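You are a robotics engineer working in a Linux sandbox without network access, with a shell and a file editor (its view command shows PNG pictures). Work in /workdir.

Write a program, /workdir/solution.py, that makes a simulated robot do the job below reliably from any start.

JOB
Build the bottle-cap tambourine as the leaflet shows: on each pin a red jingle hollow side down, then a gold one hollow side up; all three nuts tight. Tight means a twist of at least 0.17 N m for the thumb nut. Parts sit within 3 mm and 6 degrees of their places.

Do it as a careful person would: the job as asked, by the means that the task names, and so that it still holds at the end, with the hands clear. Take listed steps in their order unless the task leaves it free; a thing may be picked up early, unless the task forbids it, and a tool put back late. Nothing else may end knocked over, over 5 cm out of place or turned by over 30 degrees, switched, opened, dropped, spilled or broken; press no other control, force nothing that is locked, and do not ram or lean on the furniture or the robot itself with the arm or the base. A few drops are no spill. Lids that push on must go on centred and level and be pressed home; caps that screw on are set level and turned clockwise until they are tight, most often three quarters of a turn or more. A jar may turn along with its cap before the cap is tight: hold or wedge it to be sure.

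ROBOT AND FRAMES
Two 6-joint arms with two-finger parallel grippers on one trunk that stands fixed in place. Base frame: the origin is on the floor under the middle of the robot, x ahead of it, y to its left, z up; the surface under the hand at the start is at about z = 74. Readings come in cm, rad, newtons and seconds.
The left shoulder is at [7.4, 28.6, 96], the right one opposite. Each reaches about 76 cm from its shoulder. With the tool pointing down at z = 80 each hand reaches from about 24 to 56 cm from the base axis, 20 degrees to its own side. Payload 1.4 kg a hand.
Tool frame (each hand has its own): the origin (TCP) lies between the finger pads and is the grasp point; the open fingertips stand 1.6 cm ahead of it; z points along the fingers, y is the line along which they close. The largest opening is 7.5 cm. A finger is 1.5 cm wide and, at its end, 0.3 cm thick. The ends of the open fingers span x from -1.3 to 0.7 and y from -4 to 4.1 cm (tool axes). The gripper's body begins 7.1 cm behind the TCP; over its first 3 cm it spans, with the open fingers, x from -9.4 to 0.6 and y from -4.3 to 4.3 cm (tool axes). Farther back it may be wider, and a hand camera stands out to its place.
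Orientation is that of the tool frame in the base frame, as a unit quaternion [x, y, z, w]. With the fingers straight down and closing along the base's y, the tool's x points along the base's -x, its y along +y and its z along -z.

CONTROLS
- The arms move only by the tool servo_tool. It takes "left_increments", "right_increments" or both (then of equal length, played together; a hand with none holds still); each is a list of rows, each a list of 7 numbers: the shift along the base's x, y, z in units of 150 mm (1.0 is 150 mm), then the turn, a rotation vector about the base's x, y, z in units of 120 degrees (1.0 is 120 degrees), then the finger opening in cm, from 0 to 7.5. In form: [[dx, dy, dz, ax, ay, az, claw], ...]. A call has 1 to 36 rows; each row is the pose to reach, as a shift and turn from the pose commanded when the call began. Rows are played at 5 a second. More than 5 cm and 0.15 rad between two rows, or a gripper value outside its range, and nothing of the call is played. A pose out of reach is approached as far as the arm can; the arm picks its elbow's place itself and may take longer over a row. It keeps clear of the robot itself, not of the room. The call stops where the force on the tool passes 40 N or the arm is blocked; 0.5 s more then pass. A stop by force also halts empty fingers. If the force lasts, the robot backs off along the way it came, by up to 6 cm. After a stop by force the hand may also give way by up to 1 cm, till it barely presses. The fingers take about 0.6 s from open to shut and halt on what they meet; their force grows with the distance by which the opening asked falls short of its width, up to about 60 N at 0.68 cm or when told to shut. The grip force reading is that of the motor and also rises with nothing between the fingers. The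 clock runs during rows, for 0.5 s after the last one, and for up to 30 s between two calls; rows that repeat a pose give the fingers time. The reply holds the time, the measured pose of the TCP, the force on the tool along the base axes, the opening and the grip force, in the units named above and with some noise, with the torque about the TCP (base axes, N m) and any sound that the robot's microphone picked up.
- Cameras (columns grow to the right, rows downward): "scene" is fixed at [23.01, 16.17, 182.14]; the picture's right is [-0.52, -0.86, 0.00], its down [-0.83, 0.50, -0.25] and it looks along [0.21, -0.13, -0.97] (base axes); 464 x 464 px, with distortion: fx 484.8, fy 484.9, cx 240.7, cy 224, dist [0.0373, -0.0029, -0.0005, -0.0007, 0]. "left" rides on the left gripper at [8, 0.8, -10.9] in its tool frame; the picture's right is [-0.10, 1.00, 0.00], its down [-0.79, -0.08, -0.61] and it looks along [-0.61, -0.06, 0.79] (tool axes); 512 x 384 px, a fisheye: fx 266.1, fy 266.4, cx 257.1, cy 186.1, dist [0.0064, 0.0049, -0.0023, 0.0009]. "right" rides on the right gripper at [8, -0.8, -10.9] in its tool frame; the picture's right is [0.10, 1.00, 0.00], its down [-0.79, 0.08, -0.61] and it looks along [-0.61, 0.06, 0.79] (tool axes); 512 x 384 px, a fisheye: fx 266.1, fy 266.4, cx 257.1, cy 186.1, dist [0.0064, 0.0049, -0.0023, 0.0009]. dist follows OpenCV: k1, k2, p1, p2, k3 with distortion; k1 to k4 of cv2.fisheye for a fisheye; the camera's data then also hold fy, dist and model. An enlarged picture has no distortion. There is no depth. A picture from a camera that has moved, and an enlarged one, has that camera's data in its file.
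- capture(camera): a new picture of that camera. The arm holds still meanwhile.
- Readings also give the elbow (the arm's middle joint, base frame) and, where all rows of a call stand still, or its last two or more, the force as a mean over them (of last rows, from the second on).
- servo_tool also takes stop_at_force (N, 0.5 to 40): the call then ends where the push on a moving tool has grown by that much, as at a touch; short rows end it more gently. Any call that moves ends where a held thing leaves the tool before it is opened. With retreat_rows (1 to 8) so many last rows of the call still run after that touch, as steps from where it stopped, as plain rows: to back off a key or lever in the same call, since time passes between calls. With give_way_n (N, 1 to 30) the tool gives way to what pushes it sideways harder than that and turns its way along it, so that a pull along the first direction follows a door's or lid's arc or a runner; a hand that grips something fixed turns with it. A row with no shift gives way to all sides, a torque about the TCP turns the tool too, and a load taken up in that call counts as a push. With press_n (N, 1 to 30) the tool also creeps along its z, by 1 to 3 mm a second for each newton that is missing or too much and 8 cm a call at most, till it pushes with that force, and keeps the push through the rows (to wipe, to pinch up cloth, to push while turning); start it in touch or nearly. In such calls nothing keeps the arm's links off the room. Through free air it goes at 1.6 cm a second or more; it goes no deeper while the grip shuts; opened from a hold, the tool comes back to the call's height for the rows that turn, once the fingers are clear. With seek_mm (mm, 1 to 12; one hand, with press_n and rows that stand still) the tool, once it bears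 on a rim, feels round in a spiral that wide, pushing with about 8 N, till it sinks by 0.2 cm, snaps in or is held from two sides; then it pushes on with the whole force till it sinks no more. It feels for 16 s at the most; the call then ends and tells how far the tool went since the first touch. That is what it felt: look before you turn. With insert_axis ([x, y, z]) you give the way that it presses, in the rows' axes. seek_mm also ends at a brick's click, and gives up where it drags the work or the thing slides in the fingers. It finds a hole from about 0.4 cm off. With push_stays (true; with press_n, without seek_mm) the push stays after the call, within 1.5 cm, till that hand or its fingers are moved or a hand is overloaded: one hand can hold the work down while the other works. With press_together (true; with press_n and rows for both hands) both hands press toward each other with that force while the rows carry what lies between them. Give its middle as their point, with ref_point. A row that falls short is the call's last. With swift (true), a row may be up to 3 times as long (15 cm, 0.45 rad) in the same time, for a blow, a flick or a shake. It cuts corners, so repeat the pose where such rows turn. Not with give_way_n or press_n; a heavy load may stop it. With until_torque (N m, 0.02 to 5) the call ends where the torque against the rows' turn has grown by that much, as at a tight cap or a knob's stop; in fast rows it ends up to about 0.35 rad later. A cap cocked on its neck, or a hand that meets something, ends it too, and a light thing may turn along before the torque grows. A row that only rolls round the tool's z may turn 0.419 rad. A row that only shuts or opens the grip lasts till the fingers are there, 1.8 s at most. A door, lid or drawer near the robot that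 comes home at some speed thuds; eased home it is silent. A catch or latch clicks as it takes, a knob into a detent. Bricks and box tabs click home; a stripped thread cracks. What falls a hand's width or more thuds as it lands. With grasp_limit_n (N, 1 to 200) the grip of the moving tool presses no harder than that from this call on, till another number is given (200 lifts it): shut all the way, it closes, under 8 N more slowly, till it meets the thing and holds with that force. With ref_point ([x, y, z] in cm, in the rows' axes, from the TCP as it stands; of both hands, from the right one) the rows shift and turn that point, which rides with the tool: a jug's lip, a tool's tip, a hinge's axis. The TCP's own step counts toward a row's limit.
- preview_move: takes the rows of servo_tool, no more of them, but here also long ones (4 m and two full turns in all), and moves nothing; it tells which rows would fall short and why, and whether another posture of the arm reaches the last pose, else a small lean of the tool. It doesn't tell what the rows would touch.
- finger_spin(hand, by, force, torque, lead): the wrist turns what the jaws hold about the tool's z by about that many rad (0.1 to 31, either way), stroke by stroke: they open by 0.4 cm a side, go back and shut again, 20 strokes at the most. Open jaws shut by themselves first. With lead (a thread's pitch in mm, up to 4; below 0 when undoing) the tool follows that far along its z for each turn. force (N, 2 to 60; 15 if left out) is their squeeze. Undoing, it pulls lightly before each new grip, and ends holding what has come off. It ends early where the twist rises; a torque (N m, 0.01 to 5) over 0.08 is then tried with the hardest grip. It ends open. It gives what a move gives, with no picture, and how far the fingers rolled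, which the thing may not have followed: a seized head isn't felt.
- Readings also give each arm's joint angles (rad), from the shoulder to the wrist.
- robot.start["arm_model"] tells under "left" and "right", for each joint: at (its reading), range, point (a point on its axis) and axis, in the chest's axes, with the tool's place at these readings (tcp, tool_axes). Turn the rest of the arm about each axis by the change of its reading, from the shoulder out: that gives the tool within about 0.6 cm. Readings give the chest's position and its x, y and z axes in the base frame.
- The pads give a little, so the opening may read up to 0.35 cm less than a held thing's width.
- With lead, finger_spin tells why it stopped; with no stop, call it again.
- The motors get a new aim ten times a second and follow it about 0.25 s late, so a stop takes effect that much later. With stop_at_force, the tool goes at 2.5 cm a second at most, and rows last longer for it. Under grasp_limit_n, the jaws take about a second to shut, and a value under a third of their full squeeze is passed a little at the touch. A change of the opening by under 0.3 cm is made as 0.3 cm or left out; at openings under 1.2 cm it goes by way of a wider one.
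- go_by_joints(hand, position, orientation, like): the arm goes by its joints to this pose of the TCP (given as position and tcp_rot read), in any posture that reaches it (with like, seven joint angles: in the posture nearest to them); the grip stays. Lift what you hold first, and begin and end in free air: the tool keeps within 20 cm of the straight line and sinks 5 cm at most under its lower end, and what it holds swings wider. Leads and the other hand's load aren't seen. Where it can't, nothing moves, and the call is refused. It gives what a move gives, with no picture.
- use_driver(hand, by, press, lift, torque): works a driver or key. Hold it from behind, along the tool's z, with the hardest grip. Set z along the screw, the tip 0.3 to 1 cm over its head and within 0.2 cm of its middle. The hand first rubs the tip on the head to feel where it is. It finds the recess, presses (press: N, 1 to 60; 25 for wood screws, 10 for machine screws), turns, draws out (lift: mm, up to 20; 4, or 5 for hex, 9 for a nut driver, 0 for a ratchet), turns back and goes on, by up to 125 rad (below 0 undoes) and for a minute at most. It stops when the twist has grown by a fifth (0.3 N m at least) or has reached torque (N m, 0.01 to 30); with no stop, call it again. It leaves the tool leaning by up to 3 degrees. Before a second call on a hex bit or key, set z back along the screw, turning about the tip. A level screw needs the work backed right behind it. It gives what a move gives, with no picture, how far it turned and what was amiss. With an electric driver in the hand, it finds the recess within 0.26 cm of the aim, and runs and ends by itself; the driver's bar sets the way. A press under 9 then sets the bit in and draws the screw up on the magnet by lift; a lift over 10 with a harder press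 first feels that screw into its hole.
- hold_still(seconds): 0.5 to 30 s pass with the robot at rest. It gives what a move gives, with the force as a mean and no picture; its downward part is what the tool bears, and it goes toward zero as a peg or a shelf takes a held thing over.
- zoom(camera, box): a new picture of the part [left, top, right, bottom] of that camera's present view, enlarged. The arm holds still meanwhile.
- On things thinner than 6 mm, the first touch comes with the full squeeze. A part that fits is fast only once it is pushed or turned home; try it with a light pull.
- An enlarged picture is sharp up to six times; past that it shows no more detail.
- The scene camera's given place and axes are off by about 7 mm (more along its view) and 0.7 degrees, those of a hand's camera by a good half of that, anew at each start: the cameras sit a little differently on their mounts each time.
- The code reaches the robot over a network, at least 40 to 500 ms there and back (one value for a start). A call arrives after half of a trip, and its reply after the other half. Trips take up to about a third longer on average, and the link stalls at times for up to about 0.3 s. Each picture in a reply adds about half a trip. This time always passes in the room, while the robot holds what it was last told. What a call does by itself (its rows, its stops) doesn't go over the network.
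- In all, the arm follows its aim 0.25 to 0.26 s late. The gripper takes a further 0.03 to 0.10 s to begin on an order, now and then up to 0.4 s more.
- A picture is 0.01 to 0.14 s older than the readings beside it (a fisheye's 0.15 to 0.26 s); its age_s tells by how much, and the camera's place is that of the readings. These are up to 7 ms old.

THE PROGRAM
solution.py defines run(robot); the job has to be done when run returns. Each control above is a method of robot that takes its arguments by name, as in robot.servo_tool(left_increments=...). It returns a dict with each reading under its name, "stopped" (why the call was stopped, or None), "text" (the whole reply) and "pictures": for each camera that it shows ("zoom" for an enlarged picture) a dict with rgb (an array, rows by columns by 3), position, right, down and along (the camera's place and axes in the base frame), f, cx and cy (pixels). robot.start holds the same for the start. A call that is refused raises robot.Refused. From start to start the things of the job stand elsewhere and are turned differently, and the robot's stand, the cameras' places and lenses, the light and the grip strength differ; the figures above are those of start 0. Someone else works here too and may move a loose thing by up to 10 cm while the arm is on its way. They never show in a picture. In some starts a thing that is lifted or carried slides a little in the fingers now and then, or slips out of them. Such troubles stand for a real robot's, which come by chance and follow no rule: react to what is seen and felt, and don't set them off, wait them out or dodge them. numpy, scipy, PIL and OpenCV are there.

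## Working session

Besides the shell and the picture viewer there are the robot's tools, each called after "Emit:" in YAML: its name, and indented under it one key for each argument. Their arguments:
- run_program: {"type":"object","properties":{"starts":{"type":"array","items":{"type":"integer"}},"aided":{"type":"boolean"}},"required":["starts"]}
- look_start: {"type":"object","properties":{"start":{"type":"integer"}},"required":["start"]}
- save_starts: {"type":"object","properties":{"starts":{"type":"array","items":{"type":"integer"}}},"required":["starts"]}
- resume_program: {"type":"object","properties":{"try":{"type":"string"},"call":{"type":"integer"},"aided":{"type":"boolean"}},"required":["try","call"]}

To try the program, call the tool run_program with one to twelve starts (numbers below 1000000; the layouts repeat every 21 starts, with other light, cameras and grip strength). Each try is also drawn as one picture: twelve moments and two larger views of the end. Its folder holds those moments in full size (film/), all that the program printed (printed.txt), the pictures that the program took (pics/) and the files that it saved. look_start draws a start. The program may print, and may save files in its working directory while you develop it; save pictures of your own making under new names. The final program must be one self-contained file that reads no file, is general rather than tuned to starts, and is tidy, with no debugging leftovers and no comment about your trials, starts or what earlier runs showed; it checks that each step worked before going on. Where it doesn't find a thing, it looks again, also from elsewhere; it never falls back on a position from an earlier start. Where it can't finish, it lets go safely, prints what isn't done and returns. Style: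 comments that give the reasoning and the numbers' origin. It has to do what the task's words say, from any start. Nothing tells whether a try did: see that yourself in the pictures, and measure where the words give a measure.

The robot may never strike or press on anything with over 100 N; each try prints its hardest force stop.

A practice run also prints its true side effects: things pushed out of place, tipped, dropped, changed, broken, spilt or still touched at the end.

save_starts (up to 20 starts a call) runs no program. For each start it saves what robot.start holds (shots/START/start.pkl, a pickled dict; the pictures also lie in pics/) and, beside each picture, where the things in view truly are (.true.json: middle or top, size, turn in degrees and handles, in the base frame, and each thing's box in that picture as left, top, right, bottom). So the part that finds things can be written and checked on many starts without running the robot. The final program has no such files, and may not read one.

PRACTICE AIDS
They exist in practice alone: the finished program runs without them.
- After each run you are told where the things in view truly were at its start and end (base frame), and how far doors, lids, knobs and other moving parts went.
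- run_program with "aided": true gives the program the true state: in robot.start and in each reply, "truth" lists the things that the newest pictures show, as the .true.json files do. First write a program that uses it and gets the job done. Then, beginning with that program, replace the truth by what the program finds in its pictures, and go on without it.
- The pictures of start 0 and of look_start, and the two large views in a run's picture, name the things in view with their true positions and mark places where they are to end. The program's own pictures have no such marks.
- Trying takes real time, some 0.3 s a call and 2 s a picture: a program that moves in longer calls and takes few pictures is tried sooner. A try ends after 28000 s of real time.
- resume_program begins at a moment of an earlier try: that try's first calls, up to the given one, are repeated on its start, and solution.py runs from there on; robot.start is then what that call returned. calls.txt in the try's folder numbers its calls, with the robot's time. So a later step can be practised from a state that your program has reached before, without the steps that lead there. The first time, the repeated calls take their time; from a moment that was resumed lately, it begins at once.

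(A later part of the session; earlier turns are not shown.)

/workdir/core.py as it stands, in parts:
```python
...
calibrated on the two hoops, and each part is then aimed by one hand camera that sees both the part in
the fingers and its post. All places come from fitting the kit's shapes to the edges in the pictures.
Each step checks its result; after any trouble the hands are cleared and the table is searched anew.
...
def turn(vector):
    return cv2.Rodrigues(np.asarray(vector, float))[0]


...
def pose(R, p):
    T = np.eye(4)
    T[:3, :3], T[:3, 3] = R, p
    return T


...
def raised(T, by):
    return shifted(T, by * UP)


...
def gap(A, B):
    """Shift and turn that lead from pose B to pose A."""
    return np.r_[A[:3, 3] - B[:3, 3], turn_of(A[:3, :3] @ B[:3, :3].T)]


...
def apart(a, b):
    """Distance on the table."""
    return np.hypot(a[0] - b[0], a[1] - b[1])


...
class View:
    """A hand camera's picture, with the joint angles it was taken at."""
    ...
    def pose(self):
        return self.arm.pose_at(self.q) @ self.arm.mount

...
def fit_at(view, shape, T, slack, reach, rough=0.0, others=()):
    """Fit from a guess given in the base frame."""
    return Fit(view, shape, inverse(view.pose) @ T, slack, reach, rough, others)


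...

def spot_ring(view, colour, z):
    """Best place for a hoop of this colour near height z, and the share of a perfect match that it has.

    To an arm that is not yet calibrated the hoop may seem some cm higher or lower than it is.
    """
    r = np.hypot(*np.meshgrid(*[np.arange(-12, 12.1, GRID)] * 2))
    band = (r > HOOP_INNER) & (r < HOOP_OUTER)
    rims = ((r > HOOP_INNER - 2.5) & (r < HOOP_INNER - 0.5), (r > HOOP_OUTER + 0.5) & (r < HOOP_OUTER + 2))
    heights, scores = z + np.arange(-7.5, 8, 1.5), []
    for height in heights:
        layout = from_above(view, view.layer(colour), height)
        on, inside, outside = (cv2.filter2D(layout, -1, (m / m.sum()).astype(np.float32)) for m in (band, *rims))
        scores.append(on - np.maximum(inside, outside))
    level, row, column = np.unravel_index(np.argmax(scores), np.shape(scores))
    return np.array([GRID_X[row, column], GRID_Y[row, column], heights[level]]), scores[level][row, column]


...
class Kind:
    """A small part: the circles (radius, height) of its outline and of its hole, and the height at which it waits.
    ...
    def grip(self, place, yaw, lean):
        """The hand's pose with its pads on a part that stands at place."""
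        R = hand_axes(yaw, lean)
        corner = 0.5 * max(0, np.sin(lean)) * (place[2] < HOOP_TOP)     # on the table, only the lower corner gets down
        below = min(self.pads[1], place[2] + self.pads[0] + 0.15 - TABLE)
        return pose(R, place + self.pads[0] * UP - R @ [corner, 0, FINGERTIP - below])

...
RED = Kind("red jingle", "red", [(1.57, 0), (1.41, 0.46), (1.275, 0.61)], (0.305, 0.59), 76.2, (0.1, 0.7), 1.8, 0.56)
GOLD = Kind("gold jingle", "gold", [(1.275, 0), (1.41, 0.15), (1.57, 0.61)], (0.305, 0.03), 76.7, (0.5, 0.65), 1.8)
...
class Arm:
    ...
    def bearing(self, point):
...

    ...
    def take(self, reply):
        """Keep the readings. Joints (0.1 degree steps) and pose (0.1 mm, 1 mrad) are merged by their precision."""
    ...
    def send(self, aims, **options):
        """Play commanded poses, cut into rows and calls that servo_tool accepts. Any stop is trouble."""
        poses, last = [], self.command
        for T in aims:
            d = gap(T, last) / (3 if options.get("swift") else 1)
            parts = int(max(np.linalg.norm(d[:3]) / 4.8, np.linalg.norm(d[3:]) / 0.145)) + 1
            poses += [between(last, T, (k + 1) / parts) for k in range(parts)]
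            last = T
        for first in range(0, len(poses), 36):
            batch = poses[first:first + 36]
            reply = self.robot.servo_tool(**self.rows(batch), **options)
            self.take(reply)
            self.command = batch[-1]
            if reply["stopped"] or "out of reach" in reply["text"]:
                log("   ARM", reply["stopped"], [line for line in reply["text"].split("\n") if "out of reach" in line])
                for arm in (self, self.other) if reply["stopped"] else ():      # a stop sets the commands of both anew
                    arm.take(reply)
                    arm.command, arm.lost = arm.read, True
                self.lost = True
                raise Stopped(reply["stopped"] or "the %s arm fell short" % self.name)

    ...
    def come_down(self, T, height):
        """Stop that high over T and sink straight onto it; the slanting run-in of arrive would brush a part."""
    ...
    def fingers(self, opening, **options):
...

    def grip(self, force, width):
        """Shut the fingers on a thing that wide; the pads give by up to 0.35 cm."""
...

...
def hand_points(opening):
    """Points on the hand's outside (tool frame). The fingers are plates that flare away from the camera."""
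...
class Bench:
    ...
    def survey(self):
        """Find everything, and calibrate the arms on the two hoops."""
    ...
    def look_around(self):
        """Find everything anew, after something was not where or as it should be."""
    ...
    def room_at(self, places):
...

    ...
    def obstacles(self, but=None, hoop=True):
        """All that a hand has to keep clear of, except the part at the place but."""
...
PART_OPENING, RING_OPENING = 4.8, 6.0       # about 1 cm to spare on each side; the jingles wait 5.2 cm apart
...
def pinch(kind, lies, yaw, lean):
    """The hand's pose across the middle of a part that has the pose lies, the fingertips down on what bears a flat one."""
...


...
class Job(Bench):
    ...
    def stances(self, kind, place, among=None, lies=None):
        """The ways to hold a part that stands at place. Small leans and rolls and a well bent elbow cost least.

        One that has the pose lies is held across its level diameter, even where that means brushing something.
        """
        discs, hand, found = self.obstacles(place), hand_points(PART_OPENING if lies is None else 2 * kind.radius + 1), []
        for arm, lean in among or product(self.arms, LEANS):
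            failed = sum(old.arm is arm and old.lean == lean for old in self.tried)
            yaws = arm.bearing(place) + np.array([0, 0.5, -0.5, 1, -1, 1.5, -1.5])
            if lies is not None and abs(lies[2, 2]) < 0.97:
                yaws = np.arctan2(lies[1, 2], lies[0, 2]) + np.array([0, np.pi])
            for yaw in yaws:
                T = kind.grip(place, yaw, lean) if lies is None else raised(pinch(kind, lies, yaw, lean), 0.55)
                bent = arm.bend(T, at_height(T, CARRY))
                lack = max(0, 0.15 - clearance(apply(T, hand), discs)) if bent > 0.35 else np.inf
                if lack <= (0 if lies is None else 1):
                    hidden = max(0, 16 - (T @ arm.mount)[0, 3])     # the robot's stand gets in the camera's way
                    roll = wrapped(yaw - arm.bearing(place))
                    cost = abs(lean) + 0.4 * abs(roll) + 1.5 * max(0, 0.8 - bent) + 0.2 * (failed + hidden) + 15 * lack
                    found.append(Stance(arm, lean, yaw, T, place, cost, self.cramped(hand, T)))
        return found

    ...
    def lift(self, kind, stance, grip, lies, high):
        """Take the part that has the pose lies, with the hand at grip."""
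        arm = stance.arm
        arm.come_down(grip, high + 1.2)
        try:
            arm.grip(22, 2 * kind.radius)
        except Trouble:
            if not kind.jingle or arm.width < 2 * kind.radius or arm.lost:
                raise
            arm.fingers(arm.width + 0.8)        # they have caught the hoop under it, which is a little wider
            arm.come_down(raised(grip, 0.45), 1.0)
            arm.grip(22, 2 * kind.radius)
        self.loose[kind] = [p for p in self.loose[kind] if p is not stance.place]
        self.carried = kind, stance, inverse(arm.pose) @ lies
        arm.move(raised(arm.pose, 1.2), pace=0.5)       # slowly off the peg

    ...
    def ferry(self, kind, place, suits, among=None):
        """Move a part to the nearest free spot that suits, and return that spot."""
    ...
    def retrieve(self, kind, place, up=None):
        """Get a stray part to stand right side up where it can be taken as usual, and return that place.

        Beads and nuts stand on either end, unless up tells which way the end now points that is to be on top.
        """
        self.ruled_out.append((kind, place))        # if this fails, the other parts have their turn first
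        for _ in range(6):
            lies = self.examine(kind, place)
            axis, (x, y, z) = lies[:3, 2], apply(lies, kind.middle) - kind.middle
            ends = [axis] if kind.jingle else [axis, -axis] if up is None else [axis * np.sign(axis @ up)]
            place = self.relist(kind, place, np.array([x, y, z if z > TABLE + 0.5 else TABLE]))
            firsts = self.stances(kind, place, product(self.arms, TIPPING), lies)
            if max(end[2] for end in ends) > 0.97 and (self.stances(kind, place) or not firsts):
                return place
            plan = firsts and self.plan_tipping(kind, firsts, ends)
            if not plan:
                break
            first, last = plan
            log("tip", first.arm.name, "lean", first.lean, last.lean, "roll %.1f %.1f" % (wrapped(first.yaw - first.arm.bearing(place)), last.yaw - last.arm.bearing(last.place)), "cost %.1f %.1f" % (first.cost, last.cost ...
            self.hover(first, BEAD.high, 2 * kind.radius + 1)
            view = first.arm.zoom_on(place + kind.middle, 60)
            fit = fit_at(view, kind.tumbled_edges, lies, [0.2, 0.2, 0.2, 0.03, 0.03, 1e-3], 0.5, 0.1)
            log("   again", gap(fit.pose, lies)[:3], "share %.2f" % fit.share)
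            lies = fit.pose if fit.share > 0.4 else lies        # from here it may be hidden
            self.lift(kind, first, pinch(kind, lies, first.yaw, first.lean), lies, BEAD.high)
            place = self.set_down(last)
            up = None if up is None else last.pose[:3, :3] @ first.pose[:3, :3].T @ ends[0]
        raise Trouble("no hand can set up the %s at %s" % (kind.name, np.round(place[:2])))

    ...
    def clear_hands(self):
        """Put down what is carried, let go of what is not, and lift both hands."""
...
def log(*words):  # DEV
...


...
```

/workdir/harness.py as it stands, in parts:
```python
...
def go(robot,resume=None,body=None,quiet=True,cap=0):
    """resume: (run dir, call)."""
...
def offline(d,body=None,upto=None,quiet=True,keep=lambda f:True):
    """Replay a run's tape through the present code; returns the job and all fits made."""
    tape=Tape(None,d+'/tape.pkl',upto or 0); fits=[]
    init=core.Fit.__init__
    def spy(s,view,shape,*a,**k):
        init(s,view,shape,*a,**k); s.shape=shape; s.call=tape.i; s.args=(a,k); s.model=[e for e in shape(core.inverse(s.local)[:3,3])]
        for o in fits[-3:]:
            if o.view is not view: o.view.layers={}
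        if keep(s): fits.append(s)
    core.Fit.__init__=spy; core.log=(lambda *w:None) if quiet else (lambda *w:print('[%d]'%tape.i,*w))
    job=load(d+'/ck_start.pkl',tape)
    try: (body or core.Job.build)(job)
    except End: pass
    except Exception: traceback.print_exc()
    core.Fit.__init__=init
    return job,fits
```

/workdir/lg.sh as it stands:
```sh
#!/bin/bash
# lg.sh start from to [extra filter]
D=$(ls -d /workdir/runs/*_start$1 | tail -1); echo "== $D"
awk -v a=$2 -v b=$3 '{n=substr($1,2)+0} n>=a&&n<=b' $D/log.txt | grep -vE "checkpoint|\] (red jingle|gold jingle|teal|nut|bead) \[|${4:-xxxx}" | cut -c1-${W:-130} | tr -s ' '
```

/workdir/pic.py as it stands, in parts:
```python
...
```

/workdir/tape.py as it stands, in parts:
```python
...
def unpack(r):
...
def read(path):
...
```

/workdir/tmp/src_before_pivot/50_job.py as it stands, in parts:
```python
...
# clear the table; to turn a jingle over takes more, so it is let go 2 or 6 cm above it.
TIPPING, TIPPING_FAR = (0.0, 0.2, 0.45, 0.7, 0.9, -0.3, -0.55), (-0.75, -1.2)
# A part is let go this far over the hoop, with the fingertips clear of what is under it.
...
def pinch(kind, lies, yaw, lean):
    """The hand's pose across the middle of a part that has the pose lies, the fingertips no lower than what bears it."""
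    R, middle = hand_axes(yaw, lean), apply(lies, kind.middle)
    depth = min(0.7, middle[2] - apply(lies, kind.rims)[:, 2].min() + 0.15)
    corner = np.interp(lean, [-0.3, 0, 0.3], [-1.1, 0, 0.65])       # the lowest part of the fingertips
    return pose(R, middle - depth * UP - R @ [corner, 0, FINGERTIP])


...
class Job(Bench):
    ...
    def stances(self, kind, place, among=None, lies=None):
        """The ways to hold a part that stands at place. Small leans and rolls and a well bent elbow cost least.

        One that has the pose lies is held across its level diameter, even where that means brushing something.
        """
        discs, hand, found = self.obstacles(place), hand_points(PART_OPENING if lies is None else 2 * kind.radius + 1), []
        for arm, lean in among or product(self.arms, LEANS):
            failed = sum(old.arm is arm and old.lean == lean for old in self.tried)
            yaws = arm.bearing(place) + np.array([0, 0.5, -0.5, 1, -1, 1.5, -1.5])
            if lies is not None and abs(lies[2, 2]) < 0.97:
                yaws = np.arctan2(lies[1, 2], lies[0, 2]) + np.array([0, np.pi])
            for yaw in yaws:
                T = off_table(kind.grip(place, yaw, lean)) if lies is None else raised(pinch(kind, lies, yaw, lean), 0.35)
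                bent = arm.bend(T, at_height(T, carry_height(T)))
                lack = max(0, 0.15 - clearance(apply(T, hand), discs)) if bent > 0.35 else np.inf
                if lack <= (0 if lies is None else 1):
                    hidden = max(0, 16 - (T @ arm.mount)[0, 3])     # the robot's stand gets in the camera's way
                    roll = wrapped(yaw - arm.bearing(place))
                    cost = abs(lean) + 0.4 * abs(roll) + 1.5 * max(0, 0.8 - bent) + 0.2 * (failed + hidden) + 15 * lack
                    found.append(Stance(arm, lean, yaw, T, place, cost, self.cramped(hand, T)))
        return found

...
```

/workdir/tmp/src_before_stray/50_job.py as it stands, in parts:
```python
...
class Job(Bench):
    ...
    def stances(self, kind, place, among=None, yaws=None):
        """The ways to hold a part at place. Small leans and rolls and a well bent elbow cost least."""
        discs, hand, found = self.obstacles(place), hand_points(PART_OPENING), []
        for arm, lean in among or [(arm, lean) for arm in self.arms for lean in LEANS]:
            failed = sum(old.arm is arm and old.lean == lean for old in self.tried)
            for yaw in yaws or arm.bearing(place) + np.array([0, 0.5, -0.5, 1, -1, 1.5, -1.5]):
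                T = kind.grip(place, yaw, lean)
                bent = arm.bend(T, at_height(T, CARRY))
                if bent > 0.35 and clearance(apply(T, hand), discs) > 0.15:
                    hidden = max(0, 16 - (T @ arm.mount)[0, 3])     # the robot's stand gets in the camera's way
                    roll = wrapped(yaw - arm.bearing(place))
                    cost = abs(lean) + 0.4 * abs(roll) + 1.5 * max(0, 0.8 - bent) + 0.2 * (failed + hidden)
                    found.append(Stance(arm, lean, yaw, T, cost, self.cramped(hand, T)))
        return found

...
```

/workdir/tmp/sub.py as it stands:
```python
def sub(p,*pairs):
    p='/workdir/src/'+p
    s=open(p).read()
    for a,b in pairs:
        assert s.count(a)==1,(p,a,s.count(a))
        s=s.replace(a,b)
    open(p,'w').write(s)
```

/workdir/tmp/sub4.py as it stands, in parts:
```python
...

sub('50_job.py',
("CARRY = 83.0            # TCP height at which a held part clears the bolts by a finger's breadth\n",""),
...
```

```bash
cd /workdir && for s in 202 206; do W=150 ./lg.sh $s 43 9999 "held \[|hoop \[|miss \[|aimed|\] +(red jingle|gold jingle|bead|nut|teal) \[|misfits|to post| down |work place|slide" | sed 's/ jingle//; s/voted \[[^]]*\]//' | cut -c1-125; done
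```

```text
== /workdir/runs/034_start202
[44] found red 1 [0.32 0.09 0.02] share 0.95
[46] grip off [-0.04 -0.06 -0.11]
[47] width 3.08 22.0
[53] TEST to hollow-up 1.2 2 8
[60] examined red 3  fit [ 34.35 -30.09 74.36] axis [-0. 0. -1.] share 0.78
[61] tip right lean 0.9 -0.55 roll -0.5 -0.5 cost 1.1 0.8 [ 32.5 -37.5 74. ] t 131.3
[63] again [-0.27 0.12 -0.12] share 0.81
[65] grip off [-0.74 -0.3 0.15]
[66] grip off [-0.73 -0.3 0.14]
[66] TROUBLE the right fingers meet something on their way down
[101] stray red 34.0 -30.0 74.3 votes 5.9
[101] TEST to hollow-up 1.2 2 8
[110] examined red 3  fit [ 34.35 -30.15 74.35] axis [ 0.03 0.01 -1. ] share 0.65
[111] tip right lean -0.55 0.9 roll 1.5 0.0 cost 1.2 0.9 [ 35. -30. 74.] t 244.5
[113] again [-0.01 -0.01 -0. ] share 0.02
[115] grip off [-0.05 0.06 0.02]
[116] width 0.0 19.0
[116] TROUBLE the right fingers shut at 0.0 cm instead of 3.1
[151] stray red 29.5 -26.5 74.3 votes 5.9
[151] TEST to hollow-up 1.2 2 22
[163] examined red 3  fit [ 29.58 -26.35 74.34] axis [-0. 0.01 -1. ] share 0.78
[164] tip right lean -0.55 0.9 roll 0.0 0.0 cost 0.6 0.9 [ 35. -25. 74.] t 367.3
[166] again [-0.13 0.02 0.14] share 0.63
[168] grip off [-0.12 -0.07 -0.1 ]
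[169] width 2.96 21.8
[171] ARM stopped in row 17 (right hand): the held thing left the tool; the commanded pose is now the measured one []
[171] TROUBLE stopped in row 17 (right hand): the held thing left the tool; the commanded pose is now the measured one
[208] stray red 40.5 -29.5 74.8 votes 5.0
[208] TEST to hollow-up 1.2 2 22
[217] examined red 4  fit [ 40.54 -29.36 75.01] axis [ 0.47 -0.02 -0.88] share 0.65
[218] tip right lean -0.3 0.9 roll -0.1 0.0 cost 0.3 0.9 [ 35. -30. 74.] t 490.2
[220] again [-0.13 -0.01 0.04] share 0.74
[222] grip off [-0.08 0.01 -0.12]
[223] width 3.0 17.4
[226] rim [ 0.25 0.11 -0.12] [ 0.99 -0. 0.14]
[227] dragged [-0.46 0.05 -0.3 ] 3.0 [6.9, 1.4, 17.0] 21.9
[238] examined red 3  fit [ 34.03 -29.98 74.27] axis [-0.03 0. 1. ] share 0.69
[238] TEST to hollow-down 1.8 2.5 12
[247] examined red 3  fit [ 34.07 -30.01 74.23] axis [ 0.03 0.01 -1. ] share 0.72
[248] tip right lean 0.9 -0.55 roll -0.5 -0.5 cost 1.1 0.8 [ 32.5 -37.5 74. ] t 557.1
[250] again [-0.25 0.13 -0.04] share 0.89
[252] grip off [-0.65 -0.33 0.17]
[253] grip off [-0.63 -0.31 0.15]
[254] width 2.96 20.9
[257] rim [-0.13 0.07 0.37] [-0.71 0.7 -0.12]
[258] dragged [ 0.4 -0.7 -0.04] 3.0 [-7.5, 6.5, 6.1] 13.5
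[270] examined red 3  fit [ 32.56 -37.26 74.3 ] axis [ 0.03 -0.02 -1. ] share 0.67
[271] tip right lean -0.55 0.9 roll -0.5 0.0 cost 0.8 1.1 [ 35. -40. 74.] t 616.9
[273] again [-0.09 -0. 0.15] share 0.70
[275] grip off [-0.2 0.01 0.03]
[276] grip off [-0.17 -0.03 0.02]
[277] width 3.0 19.4
[279] CAP
== /workdir/runs/034_start206
[44] found red 1 [ 0.15 0.02 -0.16] share 0.92
[46] grip off [ 0.1 -0.01 -0.01]
[47] width 3.04 17.4
[53] TEST to hollow-up 1.2 2 8
[62] examined red 3  fit [ 35.01 -29.89 74.18] axis [ 0.02 -0. -1. ] share 0.65
[63] tip right lean -0.55 0.9 roll -1.0 0.0 cost 1.0 0.9 [ 35. -30. 74.] t 129.2
[65] again [-0.39 0.04 0.18] share 0.54
[67] grip off [-0.14 0.03 -0.01]
[68] width 2.94 17.9
[71] rim [ 0.07 0.03 -0.28] [ 0.99 0.01 -0.12]
[72] dragged [-0.38 0.06 -0.45] 2.94 [4.2, 2.5, 7.0] 7.9
[85] examined red 3  fit [ 37.24 -29.72 74.31] axis [ 0. -0. -1.] share 0.62
[86] tip right lean 0.9 -0.55 roll 0.0 0.0 cost 0.9 0.8 [ 32.5 -40. 74. ] t 184.1
[88] again [-0.51 -0.05 -0.05] share 0.78
[90] grip off [-0.61 0.06 0.13]
[91] grip off [-0.61 0.02 0.13]
[92] width 2.98 17.7
[95] rim [-0.02 0.02 -0.14] [-0.92 0.36 -0.13]
[96] ARM stopped in row 11 (right hand): the held thing left the tool; the commanded pose is now the measured one []
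[96] TROUBLE stopped in row 11 (right hand): the held thing left the tool; the commanded pose is now the measured one
[97] ARM None ['right hand out of reach, approached as far as the arm can: row 2 (row 2: joint 4 at its end (1 is at the shou
[98] ARM None ['right hand out of reach, approached as far as the arm can: row 1 (row 1: joint 4 at its end (1 is at the shou
[99] ARM None ['right hand out of reach, approached as far as the arm can: row 1 (row 1: joint 4 at its end (1 is at the shou
[143] stray red 31.5 -41.0 74.3 votes 3.5
[143] TEST to hollow-up 1.2 2 8
[151] examined red 3  fit [ 31.47 -40.72 74.1 ] axis [-0.04 0.04 1. ] share 0.57
[151] TEST to hollow-down 1.2 2 22
[159] examined red 3  fit [ 31.44 -40.68 74.17] axis [ 0.03 -0.03 -1. ] share 0.65
[161] tip right lean -0.55 0.9 roll 0.0 0.0 cost 0.6 0.9 [ 35. -30. 74.] t 340.1
[163] again [-0.39 0.18 0.14] share 0.67
[165] grip off [-0.27 0.03 0.08]
[166] grip off [-0.19 0.04 0.09]
[167] width 3.01 18.3
[170] rim [ 0.14 0.02 -0.16] [ 1. -0.02 -0.07]
[171] dragged [-0.16 0.11 -0.42] 3.01 [11.5, -2.0, 31.8] 17.9
[184] examined red 3  fit [ 37.58 -30.15 74.14] axis [ 0.03 0.01 -1. ] share 0.70
[185] tip right lean 0.9 -0.55 roll 0.0 0.0 cost 0.9 0.8 [ 32.5 -37.5 74. ] t 391.1
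[187] again [-0.46 -0.02 0.05] share 0.86
[189] grip off [-0.56 0.08 0.19]
[190] grip off [-0.55 0.06 0.19]
[191] width 2.98 17.8
[194] rim [-0.06 0.07 -0.15] [-0.95 0.28 -0.12]
[195] dragged [ 0.98 -0.34 -0.23] 2.98 [-10.7, 2.4, 4.8] 18.0
[207] examined red 3  fit [ 32.31 -37.45 74.14] axis [ 0.02 -0.03 -1. ] share 0.54
[208] tip right lean -0.55 0.9 roll 0.0 0.0 cost 0.8 1.1 [ 35. -35. 74.] t 446.3
[210] again [-0.4 0.2 0.08] share 0.63
[212] grip off [-0.12 0.01 0.14]
[213] width 3.01 18.2
[216] rim [ 0.09 -0.08 -0.22] [ 0.98 -0.2 -0.08]
[217] dragged [-0.52 0.18 -0.4 ] 3.01 [2.6, -0.5, 7.3] 17.8
[229] examined red 3  fit [ 36.98 -35.38 74.14] axis [ 0.03 -0. -1. ] share 0.61
[230] tip right lean -0.55 0.9 roll -0.5 0.0 cost 1.1 1.1 [ 35. -35. 74.] t 495.3
[232] again [-0.4 0.08 0.11] share 0.59
[234] grip off [-0.21 0.09 0.02]
[235] grip off [-0.18 0.1 0.03]
[236] width 3.01 18.1
[239] rim [ 0.27 -0.14 -0.13] [ 0.99 -0.14 -0.09]
[240] dragged [-0.61 -0.06 -0.3 ] 3.01 [6.1, 0.7, 9.7] 18.5
[252] examined red 3  fit [ 36.89 -35.54 74.19] axis [ 0.02 -0.02 -1. ] share 0.71
[253] tip right lean 0.9 -0.55 roll 0.0 0.0 cost 1.1 1.2 [ 30. -40. 74.] t 545.5
[255] again [-0.37 0.06 -0.01] share 0.83
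[257] grip off [-0.35 0.01 0.21]
[258] grip off [-0.33 0.03 0.19]
[259] width 2.98 18.4
[262] rim [-0.03 0.07 -0.27] [-0.92 0.38 -0.13]
[263] dragged [ 0.8 -0.27 -0.36] 2.98 [-8.9, 3.1, 4.4] 17.8
[272] examined red 2  fit [ 29.13 -39.42 74.24] axis [-0. -0.02 -1. ] share 0.72
[273] tip right lean -0.55 0.9 roll 0.0 0.0 cost 1.2 1.3 [ 35. -37.5 74. ] t 588.3
[275] again [-0.37 0.15 0.21] share 0.65
[277] grip off [0.04 0. 0. ]
[278] width 3.01 17.9
[281] rim [ 0.15 -0.14 -0.26] [ 0.96 -0.26 -0.11]
[282] dragged [-0.89 0.36 -0.4 ] 3.01 [4.0, 0.7, 6.1] 17.6
[286] TROUBLE no hand can set up the red at [ 35. -38.]
[301] CAP
```

```bash
cd /workdir && grep -h -A4 -E "tip (left|right) lean (0.9|0.7) " runs/033_start*/log.txt | grep -E "tip|grip off|width" | cut -c1-90 | head -40; grep -E "tip|again|grip off|width|rim|dragged|examined" runs/034_start20[45]/log.txt -h | sed 's/ jingle//; s/voted \[[^]]*\]//' | cut -c1-100 | tr -s ' ' | head -70; ./py pic.py 300 4 206:72,171,195,263 202:227,258 204:64 205:64
```

```text
[118] tip right lean 0.7 0.0 roll -0.3 0.0 cost 0.8 0.2 [ 35. -15.  74.] t 248.8
[122]    grip off [-0.18  0.02 -0.16]
[123]    grip off [-0.15  0.02 -0.14]
[124]    width 3.08 20.1
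[478] tip left lean 0.7 0.0 roll 0.0 0.0 cost 0.7 0.0 [32.5 17.5 74. ] t 1020.3
[482]    grip off [0.02 0.13 0.1 ]
[483]    width 0.53 22.6
[838] tip right lean 0.7 -0.3 roll 0.0 0.0 cost 7.7 0.3 [ 35.  -32.5  74. ] t 1989.1
[570] tip right lean 0.9 0.9 roll -1.5 0.0 cost 1.8 0.9 [ 37.5 -22.5  74. ] t 1238.6
[574]    grip off [-0.26 -0.07  0.01]
[575]    grip off [0.26 0.13 0.31]
[576]    width 0.0 10.1
[104] tip left lean 0.9 -0.75 roll -0.3 1.5 cost 1.0 1.4 [37.5 12.5 74. ] t 153.7
[108]    grip off [-0.03  0.09 -0.08]
[423] tip left lean 0.7 0.7 roll 0.0 0.0 cost 0.7 0.7 [ 40.  -22.5  74. ] t 849.3
[427]    grip off [-0.17  0.14  0.14]
[428]    grip off [ 0.04 -0.2   0.36]
[429]    width 3.06 21.9
[445] tip right lean 0.7 0.7 roll 0.0 0.0 cost 0.7 0.7 [ 40.  -22.5  74. ] t 1015.1
[449]    grip off [-0.38 -0.13 -0.08]
[450]    grip off [-0.39 -0.07 -0.08]
[451]    width 2.97 21.2
[261] tip left lean 0.9 -1.2 roll 0.0 1.5 cost 0.9 1.8 [30.  37.5 74. ] t 551.8
[265]    grip off [-0.02  0.08  0.1 ]
[266]    width 2.98 17.9
[47] grip off [-0.07 -0.02 -0.08]
[48] width 3.07 21.1
[62] examined red 4 fit [ 46.83 -19.77 74.57] axis [-0. 0. -1.] share 0.51
[62] tip right lean 0.9 -0.55 roll 0.0 0.0 cost 0.9 0.6 [ 30. -22.5 74. ] t 160.0
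[64] again [-0.07 0.11 -0.1 ] share 0.08
[66] grip off [-0.28 -0.08 -0.14]
[67] grip off [-0.21 -0.1 -0.3 ]
[68] width 0.0 0.0
[111] examined red 4 fit [ 48.73 -19.13 74.57] axis [ 0. 0.01 -1. ] share 0.58
[111] tip right lean 0.9 -0.55 roll 0.0 0.0 cost 0.9 0.6 [ 30. -37.5 74. ] t 300.5
[113] again [-0.01 0.22 0.04] share 0.08
[115] grip off [-0.35 -0.04 -0.28]
[116] grip off [-0.06 -0.07 -0.04]
[117] width 0.0 5.3
[160] examined red 4 fit [ 48.45 -19.17 74.59] axis [ 0.01 0. -1. ] share 0.50
[160] tip right lean 0.9 -0.55 roll 0.0 0.0 cost 0.9 0.6 [ 30. -22.5 74. ] t 441.1
[162] again [0.1 0.08 0.27] share 0.06
[164] grip off [-0.19 -0.01 -0.26]
[165] grip off [-0.17 0.01 -0.24]
[166] width 0.0 5.5
[209] examined red 4 fit [ 50.02 -18.47 74.55] axis [-0. 0.03 -1. ] share 0.54
[209] tip right lean 0.9 -0.55 roll 0.0 0.0 cost 0.9 0.6 [ 30. -22.5 74. ] t 580.6
[211] again [-0.06 0.17 -0.04] share 0.06
[213] grip off [-0.32 -0.13 -0.31]
[214] grip off [-0.12 -0.08 -0.13]
[215] width 0.0 8.1
[46] grip off [-0.01 0.01 0.05]
[47] width 3.09 21.6
[62] examined red 4 fit [ 39.6 -22.29 74.48] axis [ 0.01 0.01 -1. ] share 0.61
[62] tip right lean -0.55 0.9 roll 1.0 0.0 cost 1.0 0.9 [ 40. -22.5 74. ] t 126.2
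[64] again [-0.07 0.01 0.09] share 0.63
[66] grip off [-0.22 -0.05 0.02]
[67] grip off [-0.2 -0.04 0.02]
[68] width 0.0 16.0
[112] examined red 4 fit [ 39.92 -21.27 74.41] axis [ 0.01 0.06 -1. ] share 0.48
[112] tip right lean -0.55 0.9 roll 1.0 0.0 cost 1.0 0.9 [ 40. -22.5 74. ] t 241.6
[114] again [-0.08 -0.01 0.16] share 0.54
[116] grip off [-0.18 -0.05 0.34]
[117] grip off [-0.16 -0.08 0.35]
[118] width 3.36 22.1
[121] grip off [-0.04 -0.01 -0.14]
[122] width 3.39 21.5
[167] examined red 4 fit [ 39.92 -21.31 74.44] axis [ 0.04 -0. -1. ] share 0.61
[167] tip right lean -0.55 0.9 roll 1.0 0.0 cost 1.0 0.9 [ 40. -22.5 74. ] t 363.7
[169] again [-0.08 0.05 0.13] share 0.61
[171] grip off [-0.01 0.02 0.18]
[172] width 3.42 18.5
[175] grip off [-0.12 -0.08 -0.14]
[176] width 3.39 18.6
[221] examined red 4 fit [ 39.92 -21.29 74.42] axis [ 0.04 -0. -1. ] share 0.56
[221] tip right lean -0.55 0.9 roll 1.0 0.0 cost 1.0 0.9 [ 40. -22.5 74. ] t 481.4
[223] again [-0.1 0.06 0.12] share 0.61
[225] grip off [-0.19 -0.13 0.38]
[226] grip off [-0.21 -0.1 0.38]
[227] width 3.36 21.6
[230] grip off [-0.01 -0. -0.09]
[231] width 3.42 22.0
[276] examined red 4 fit [ 39.96 -21.29 74.43] axis [ 0.04 -0.01 -1. ] share 0.60
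[276] tip right lean -0.55 0.9 roll 1.0 0.0 cost 1.0 0.9 [ 40. -22.5 74. ] t 602.1
[278] again [-0.12 0.05 0.09] share 0.61
[280] grip off [-0.04 -0.03 0.24]
[281] grip off [-0.03 -0.03 0.24]
[282] width 3.42 21.9
[285] grip off [-0.15 -0.11 -0.02]
[286] width 3.33 18.6
```

View /workdir/tmp/m.png

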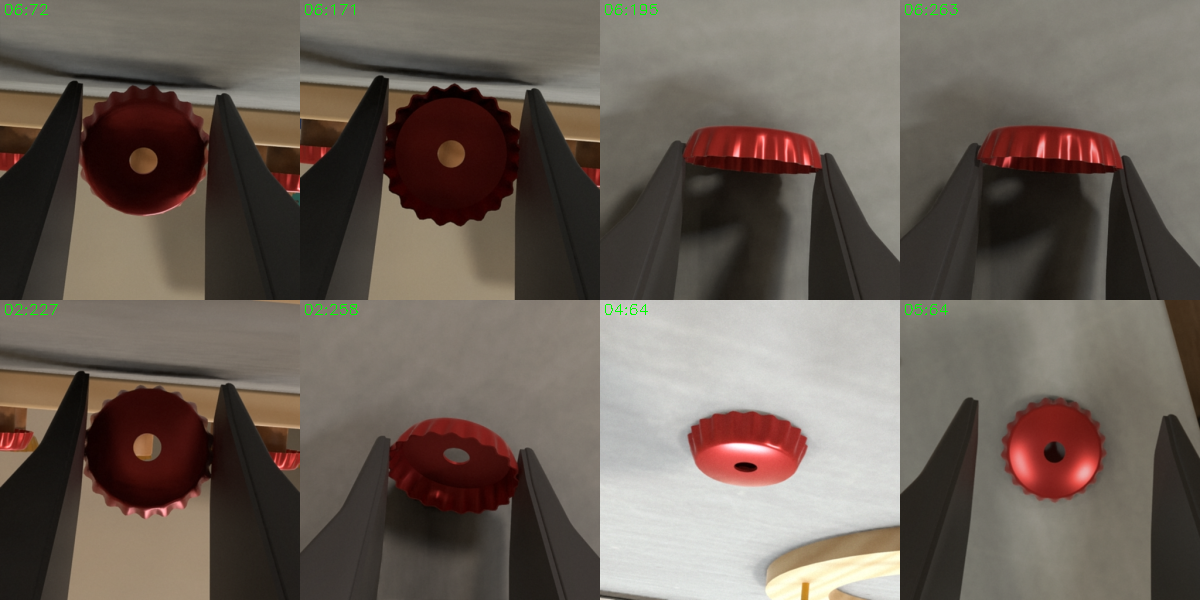

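```bash
cd /workdir && cp tmp/src_before_pivot/{20_vision,38_room,50_job}.py src/ && cat > tmp/e.py <<'EOF'
from sub import sub
sub('50_job.py',
("""        discs, hand, found = self.obstacles(place), hand_points(PART_OPENING if lies is None else 2 * kind.radius + 1), []
""","""        discs, hand, found = self.obstacles(place), hand_points(PART_OPENING), []
        if lies is not None:
            hand = np.vstack([hand_points(2 * kind.radius + spare) for spare in (0, 1)])
"""),
("""            yaws = arm.bearing(place) + np.array([0, 0.5, -0.5, 1, -1, 1.5, -1.5])
""","""            # The wrist doesn't bend far back, so there the hand comes from the side.
            yaws = arm.bearing(place) + np.array([0, 0.5, -0.5, 1, -1, 1.5, -1.5] if lean > -0.7 else [1.5, -1.5, 1.85, -1.85])
"""),
("raised(pinch(kind, lies, yaw, lean), 0.35)","raised(pinch(kind, lies, yaw, lean), 0.45)"),
("[:, 2].min() + 0.15)\n    corner","[:, 2].min() + 0.25)\n    corner"),
("""        arm.come_down(grip, high + 1.2)
        arm.grip(22, 2 * kind.radius)
""","""        arm.come_down(grip, high + 1.2)
        try:
            arm.grip(22, 2 * kind.radius)
        except Trouble:
            if not kind.jingle or arm.width < 2 * kind.radius or arm.lost:
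                raise
            arm.fingers(arm.width + 0.8)        # they have caught the hoop under it, which is a little wider
            arm.come_down(raised(grip, 0.45), 1.0)
            arm.grip(22, 2 * kind.radius)
"""),
("""            fit = fit_at(view, kind.tumbled_edges, lies, [0.2, 0.2, 0.2, 0.03, 0.03, 1e-3], 0.5, 0.1)
""","""            fit = max((fit_at(view, kind.tumbled_edges, lies, [reach] * 3 + [0.03, 0.03, 1e-3], reach, 0.1)
                       for reach in (0.4, 1.0, 2.0)), key=lambda fit: fit.match)
"""),
("(-0.75, -1.2)","(-0.75, -1.0, -1.2)"),
)
EOF
(cd tmp && python3 e.py) && ./build.sh && python3 final.py && cat > tmp/off5.py <<'EOF'
import sys,glob,pickle; sys.path.insert(0,'/workdir')
import harness, core, numpy as np
from core import *
from tape import read,unpack
import re
for s in (202,204,205,206):
    d='/workdir/runs/034_start%d'%s
    job=harness.offline(d,lambda j:(setattr(core,'spot_ring',core.spot_ring),j.survey()))[0]
    tp=read(d+'/tape.pkl'); L=open(d+'/log.txt').read().split('\n')
    for l in L:
        if 'examined' in l:
            m=re.findall(r'\[([^\]]*)\]',l); mid=np.array(m[2].split(),float); ax=np.array(m[3].split(),float)
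        if 'again' in l and abs(ax[2])>0.95:
            n=int(l[1:l.index(']')]); arm=job.right
            arm.take(next(e[2] for e in tp[n::-1] if e[0]=='servo_tool'))
            view=View(arm,unpack(tp[n][2])['pictures']['zoom'])
            out=l.split('again')[1]
            for flip in (0,np.pi):
                R=turn([flip,0,0]); lies=pose(R,mid-R@RED.middle)
                fs=[fit_at(view,RED.tumbled_edges,lies,[r]*3+[.03,.03,1e-3],r,0.1) for r in (0.4,1,2)]
                f=max(fs,key=lambda f:f.match)
                out+=' | %s %.2f (%d)'%(gap(f.pose,lies)[:3],f.share,fs.index(f))
            print(s,n,'lean %.1f'%np.arccos(-arm.pose[2,2]),out)
EOF
./py tmp/off5.py
```

```text
undefined set()
unused set()
unused attrs set()
2034 lines; longest 138 over 125: 4
202 63 lean 0.9  [-0.27  0.12 -0.12] share 0.81 | [-0.29  0.13 -0.1 ] 0.72 (0) | [ 0.61 -0.28 -0.74] 0.56 (2)
202 113 lean 0.5  [-0.01 -0.01 -0.  ] share 0.02 | [-0.11  0.09  0.05] 0.02 (0) | [-0.03 -0.05 -0.05] 0.00 (2)
202 166 lean 0.6  [-0.13  0.02  0.14] share 0.63 | [-0.13  0.01 -0.26] 0.63 (0) | [-0.16  0.02 -0.95] 0.39 (0)
202 250 lean 0.9  [-0.25  0.13 -0.04] share 0.89 | [ 0.61 -0.25 -0.15] 0.50 (0) | [-0.35  0.17  0.  ] 0.94 (2)
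202 273 lean 0.6  [-0.09 -0.    0.15] share 0.70 | [-0.12  0.01  0.33] 0.61 (2) | [-0.1   0.    0.29] 0.69 (2)
204 64 lean 0.9  [-0.07  0.11 -0.1 ] share 0.08 | [-0.17 -0.09 -0.54] 0.75 (1) | [ 0.8   0.23 -1.28] 0.47 (1)
204 113 lean 0.9  [-0.01  0.22  0.04] share 0.08 | [-0.17 -0.04 -0.55] 0.81 (2) | [ 0.72  0.25 -1.29] 0.42 (2)
204 162 lean 0.9  [0.1  0.08 0.27] share 0.06 | [-0.06 -0.03 -0.56] 0.75 (2) | [ 0.71  0.23 -1.24] 0.47 (2)
204 211 lean 0.9  [-0.06  0.17 -0.04] share 0.06 | [-0.1  -0.04 -0.54] 0.78 (2) | [ 0.76  0.24 -1.24] 0.50 (2)
205 64 lean 0.5  [-0.07  0.01  0.09] share 0.63 | [-0.07  0.01  0.15] 0.59 (2) | [-0.06  0.06  0.2 ] 0.44 (0)
205 114 lean 0.6  [-0.08 -0.01  0.16] share 0.54 | [-0.11 -0.02 -0.07] 0.54 (0) | [-0.1   0.05  0.09] 0.46 (0)
205 169 lean 0.6  [-0.08  0.05  0.13] share 0.61 | [-0.1   0.05  0.09] 0.57 (0) | [-0.12  0.04 -1.  ] 0.35 (2)
205 223 lean 0.6  [-0.1   0.06  0.12] share 0.61 | [-0.11  0.05  0.18] 0.59 (0) | [-0.16  0.07 -1.14] 0.37 (2)
205 278 lean 0.5  [-0.12  0.05  0.09] share 0.61 | [-0.13  0.05  0.1 ] 0.65 (0) | [-0.15  0.06 -1.19] 0.30 (1)
206 65 lean 0.5  [-0.39  0.04  0.18] share 0.54 | [-0.4   0.04 -0.94] 0.48 (1) | [-0.38  0.02  0.12] 0.50 (0)
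206 88 lean 0.9  [-0.51 -0.05 -0.05] share 0.78 | [-0.6  -0.04 -0.02] 0.81 (0) | [ 0.44  0.03 -0.72] 0.56 (1)
206 163 lean 0.6  [-0.39  0.18  0.14] share 0.67 | [-0.41  0.14  0.59] 0.67 (2) | [-0.39  0.15  0.42] 0.65 (2)
206 187 lean 0.9  [-0.46 -0.02  0.05] share 0.86 | [ 0.81  0.03 -0.36] 0.56 (2) | [-0.62 -0.02  0.12] 0.89 (0)
206 210 lean 0.6  [-0.4   0.2   0.08] share 0.63 | [-0.4   0.16  0.51] 0.67 (0) | [-0.39  0.18  0.41] 0.67 (2)
206 232 lean 0.5  [-0.4   0.08  0.11] share 0.59 | [-0.41  0.09  0.51] 0.67 (1) | [-0.39  0.08  0.34] 0.69 (1)
206 255 lean 0.9  [-0.37  0.06 -0.01] share 0.83 | [ 0.96 -0.11 -0.47] 0.50 (2) | [-0.51  0.08  0.05] 0.92 (0)
206 275 lean 0.6  [-0.37  0.15  0.21] share 0.65 | [-0.39  0.13  0.63] 0.65 (2) | [-0.37  0.14  0.42] 0.69 (2)
```

```bash
cd /workdir && cat > tmp/e.py <<'EOF'
from sub import sub
sub('50_job.py',
("""lies, [reach] * 3 + [0.03, 0.03, 1e-3], reach, 0.1)
                       for reach in (0.4, 1.0, 2.0)), key""","""lies, [0.15, 0.15, 0.15, 0.03, 0.03, 1e-3], reach, 0.1)
                       for reach in (0.5, 1.2)), key"""))
EOF
(cd tmp && python3 e.py) && ./build.sh && sed -i 's/\[r\]\*3+/[.15]*3+/; s/(0.4,1,2)/(0.5,1.2)/' tmp/off5.py && ./py tmp/off5.py | cut -c1-140 && cat > solution.py <<'EOF'
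import sys; sys.path.insert(0,'/workdir')
import harness, core, drops, numpy as np, traceback
from core import *
def body(job):
    job.survey()
    UPS=Kind("red jingle","red",GOLD.profile,GOLD.hole,76.7,GOLD.pads,GOLD.steady)
    job.loose[UPS]=[]; job.fitted[UPS]=[]
    p=min(job.loose[RED],key=lambda p:apart(p,job.right.base))
    p=job.ferry(RED,p,lambda s:job.room_at(s)[0]>6 or s[0]>36)
    kind=RED
    for i in range(12):
        job.loose[kind]=[q for q in job.loose[kind] if q is not p]
        kind=UPS if kind is RED else RED
        job.loose[kind].append(p); job.tried=[]; job.ruled_out=[]
        core.log('TEST','to hollow-up' if kind is UPS else 'to hollow-down')
        try: p=job.retrieve(kind,p)
        except Trouble as t:
            core.log('TROUBLE',t); print('Trouble',str(t)[:70]); job.clear_hands()
            job.loose[UPS]=[]; job.look_around(); kind=RED; p=job.loose[RED][-1]
def run(robot):
    harness.go(robot,body=body,cap=18)
EOF
```

```text
202 63 lean 0.9  [-0.27  0.12 -0.12] share 0.81 | [-0.23  0.11 -0.12] 0.81 (1) | [-0.21 -0.02 -0.35] 0.44 (0)
202 113 lean 0.5  [-0.01 -0.01 -0.  ] share 0.02 | [-0.05  0.07  0.01] 0.02 (1) | [-0.03 -0.03 -0.  ] 0.00 (1)
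202 166 lean 0.6  [-0.13  0.02  0.14] share 0.63 | [-0.13  0.02  0.12] 0.61 (0) | [-0.09  0.06  0.02] 0.44 (1)
202 250 lean 0.9  [-0.25  0.13 -0.04] share 0.89 | [0.03 0.1  0.03] 0.42 (1) | [-0.24  0.12 -0.05] 0.83 (1)
202 273 lean 0.6  [-0.09 -0.    0.15] share 0.70 | [-0.1  -0.   -0.01] 0.59 (1) | [-0.09 -0.    0.14] 0.70 (1)
204 64 lean 0.9  [-0.07  0.11 -0.1 ] share 0.08 | [-0.18 -0.1  -0.53] 0.75 (1) | [ 0.05 -0.03  0.08] 0.06 (1)
204 113 lean 0.9  [-0.01  0.22  0.04] share 0.08 | [-0.2  -0.05 -0.54] 0.81 (1) | [ 0.05 -0.02  0.08] 0.08 (0)
204 162 lean 0.9  [0.1  0.08 0.27] share 0.06 | [-0.11 -0.05 -0.53] 0.75 (1) | [0.   0.03 0.02] 0.06 (1)
204 211 lean 0.9  [-0.06  0.17 -0.04] share 0.06 | [-0.13 -0.05 -0.53] 0.78 (1) | [0.01 0.   0.02] 0.06 (0)
205 64 lean 0.5  [-0.07  0.01  0.09] share 0.63 | [-0.07  0.02  0.08] 0.63 (1) | [-0.08  0.07  0.08] 0.43 (0)
205 114 lean 0.6  [-0.08 -0.01  0.16] share 0.54 | [-0.09 -0.01  0.12] 0.63 (0) | [-0.1   0.04  0.08] 0.52 (0)
205 169 lean 0.6  [-0.08  0.05  0.13] share 0.61 | [-0.09  0.06  0.1 ] 0.59 (0) | [-0.1   0.11  0.09] 0.48 (1)
205 223 lean 0.6  [-0.1   0.06  0.12] share 0.61 | [-0.11  0.06  0.11] 0.63 (0) | [-0.11  0.11  0.1 ] 0.50 (1)
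205 278 lean 0.5  [-0.12  0.05  0.09] share 0.61 | [-0.13  0.05  0.08] 0.61 (0) | [-0.14  0.11  0.05] 0.48 (1)
206 65 lean 0.5  [-0.39  0.04  0.18] share 0.54 | [-0.4   0.04  0.16] 0.54 (1) | [-0.38  0.02  0.05] 0.50 (1)
206 88 lean 0.9  [-0.51 -0.05 -0.05] share 0.78 | [-0.38 -0.03 -0.08] 0.78 (1) | [-0.17 -0.08 -0.41] 0.36 (1)
206 163 lean 0.6  [-0.39  0.18  0.14] share 0.67 | [-0.38  0.16  0.14] 0.65 (0) | [-0.39  0.14  0.1 ] 0.65 (0)
206 187 lean 0.9  [-0.46 -0.02  0.05] share 0.86 | [0.19 0.02 0.01] 0.53 (1) | [-0.38 -0.02  0.01] 0.78 (1)
206 210 lean 0.6  [-0.4   0.2   0.08] share 0.63 | [-0.38  0.18  0.14] 0.65 (1) | [-0.38  0.17  0.11] 0.63 (1)
206 232 lean 0.5  [-0.4   0.08  0.11] share 0.59 | [-0.38  0.08  0.08] 0.65 (1) | [-0.38  0.08  0.11] 0.65 (1)
206 255 lean 0.9  [-0.37  0.06 -0.01] share 0.83 | [ 0.03 -0.03  0.02] 0.31 (0) | [-0.36  0.05 -0.02] 0.78 (1)
206 275 lean 0.6  [-0.37  0.15  0.21] share 0.65 | [-0.36  0.15  0.12] 0.65 (1) | [-0.36  0.14  0.11] 0.65 (0)
```

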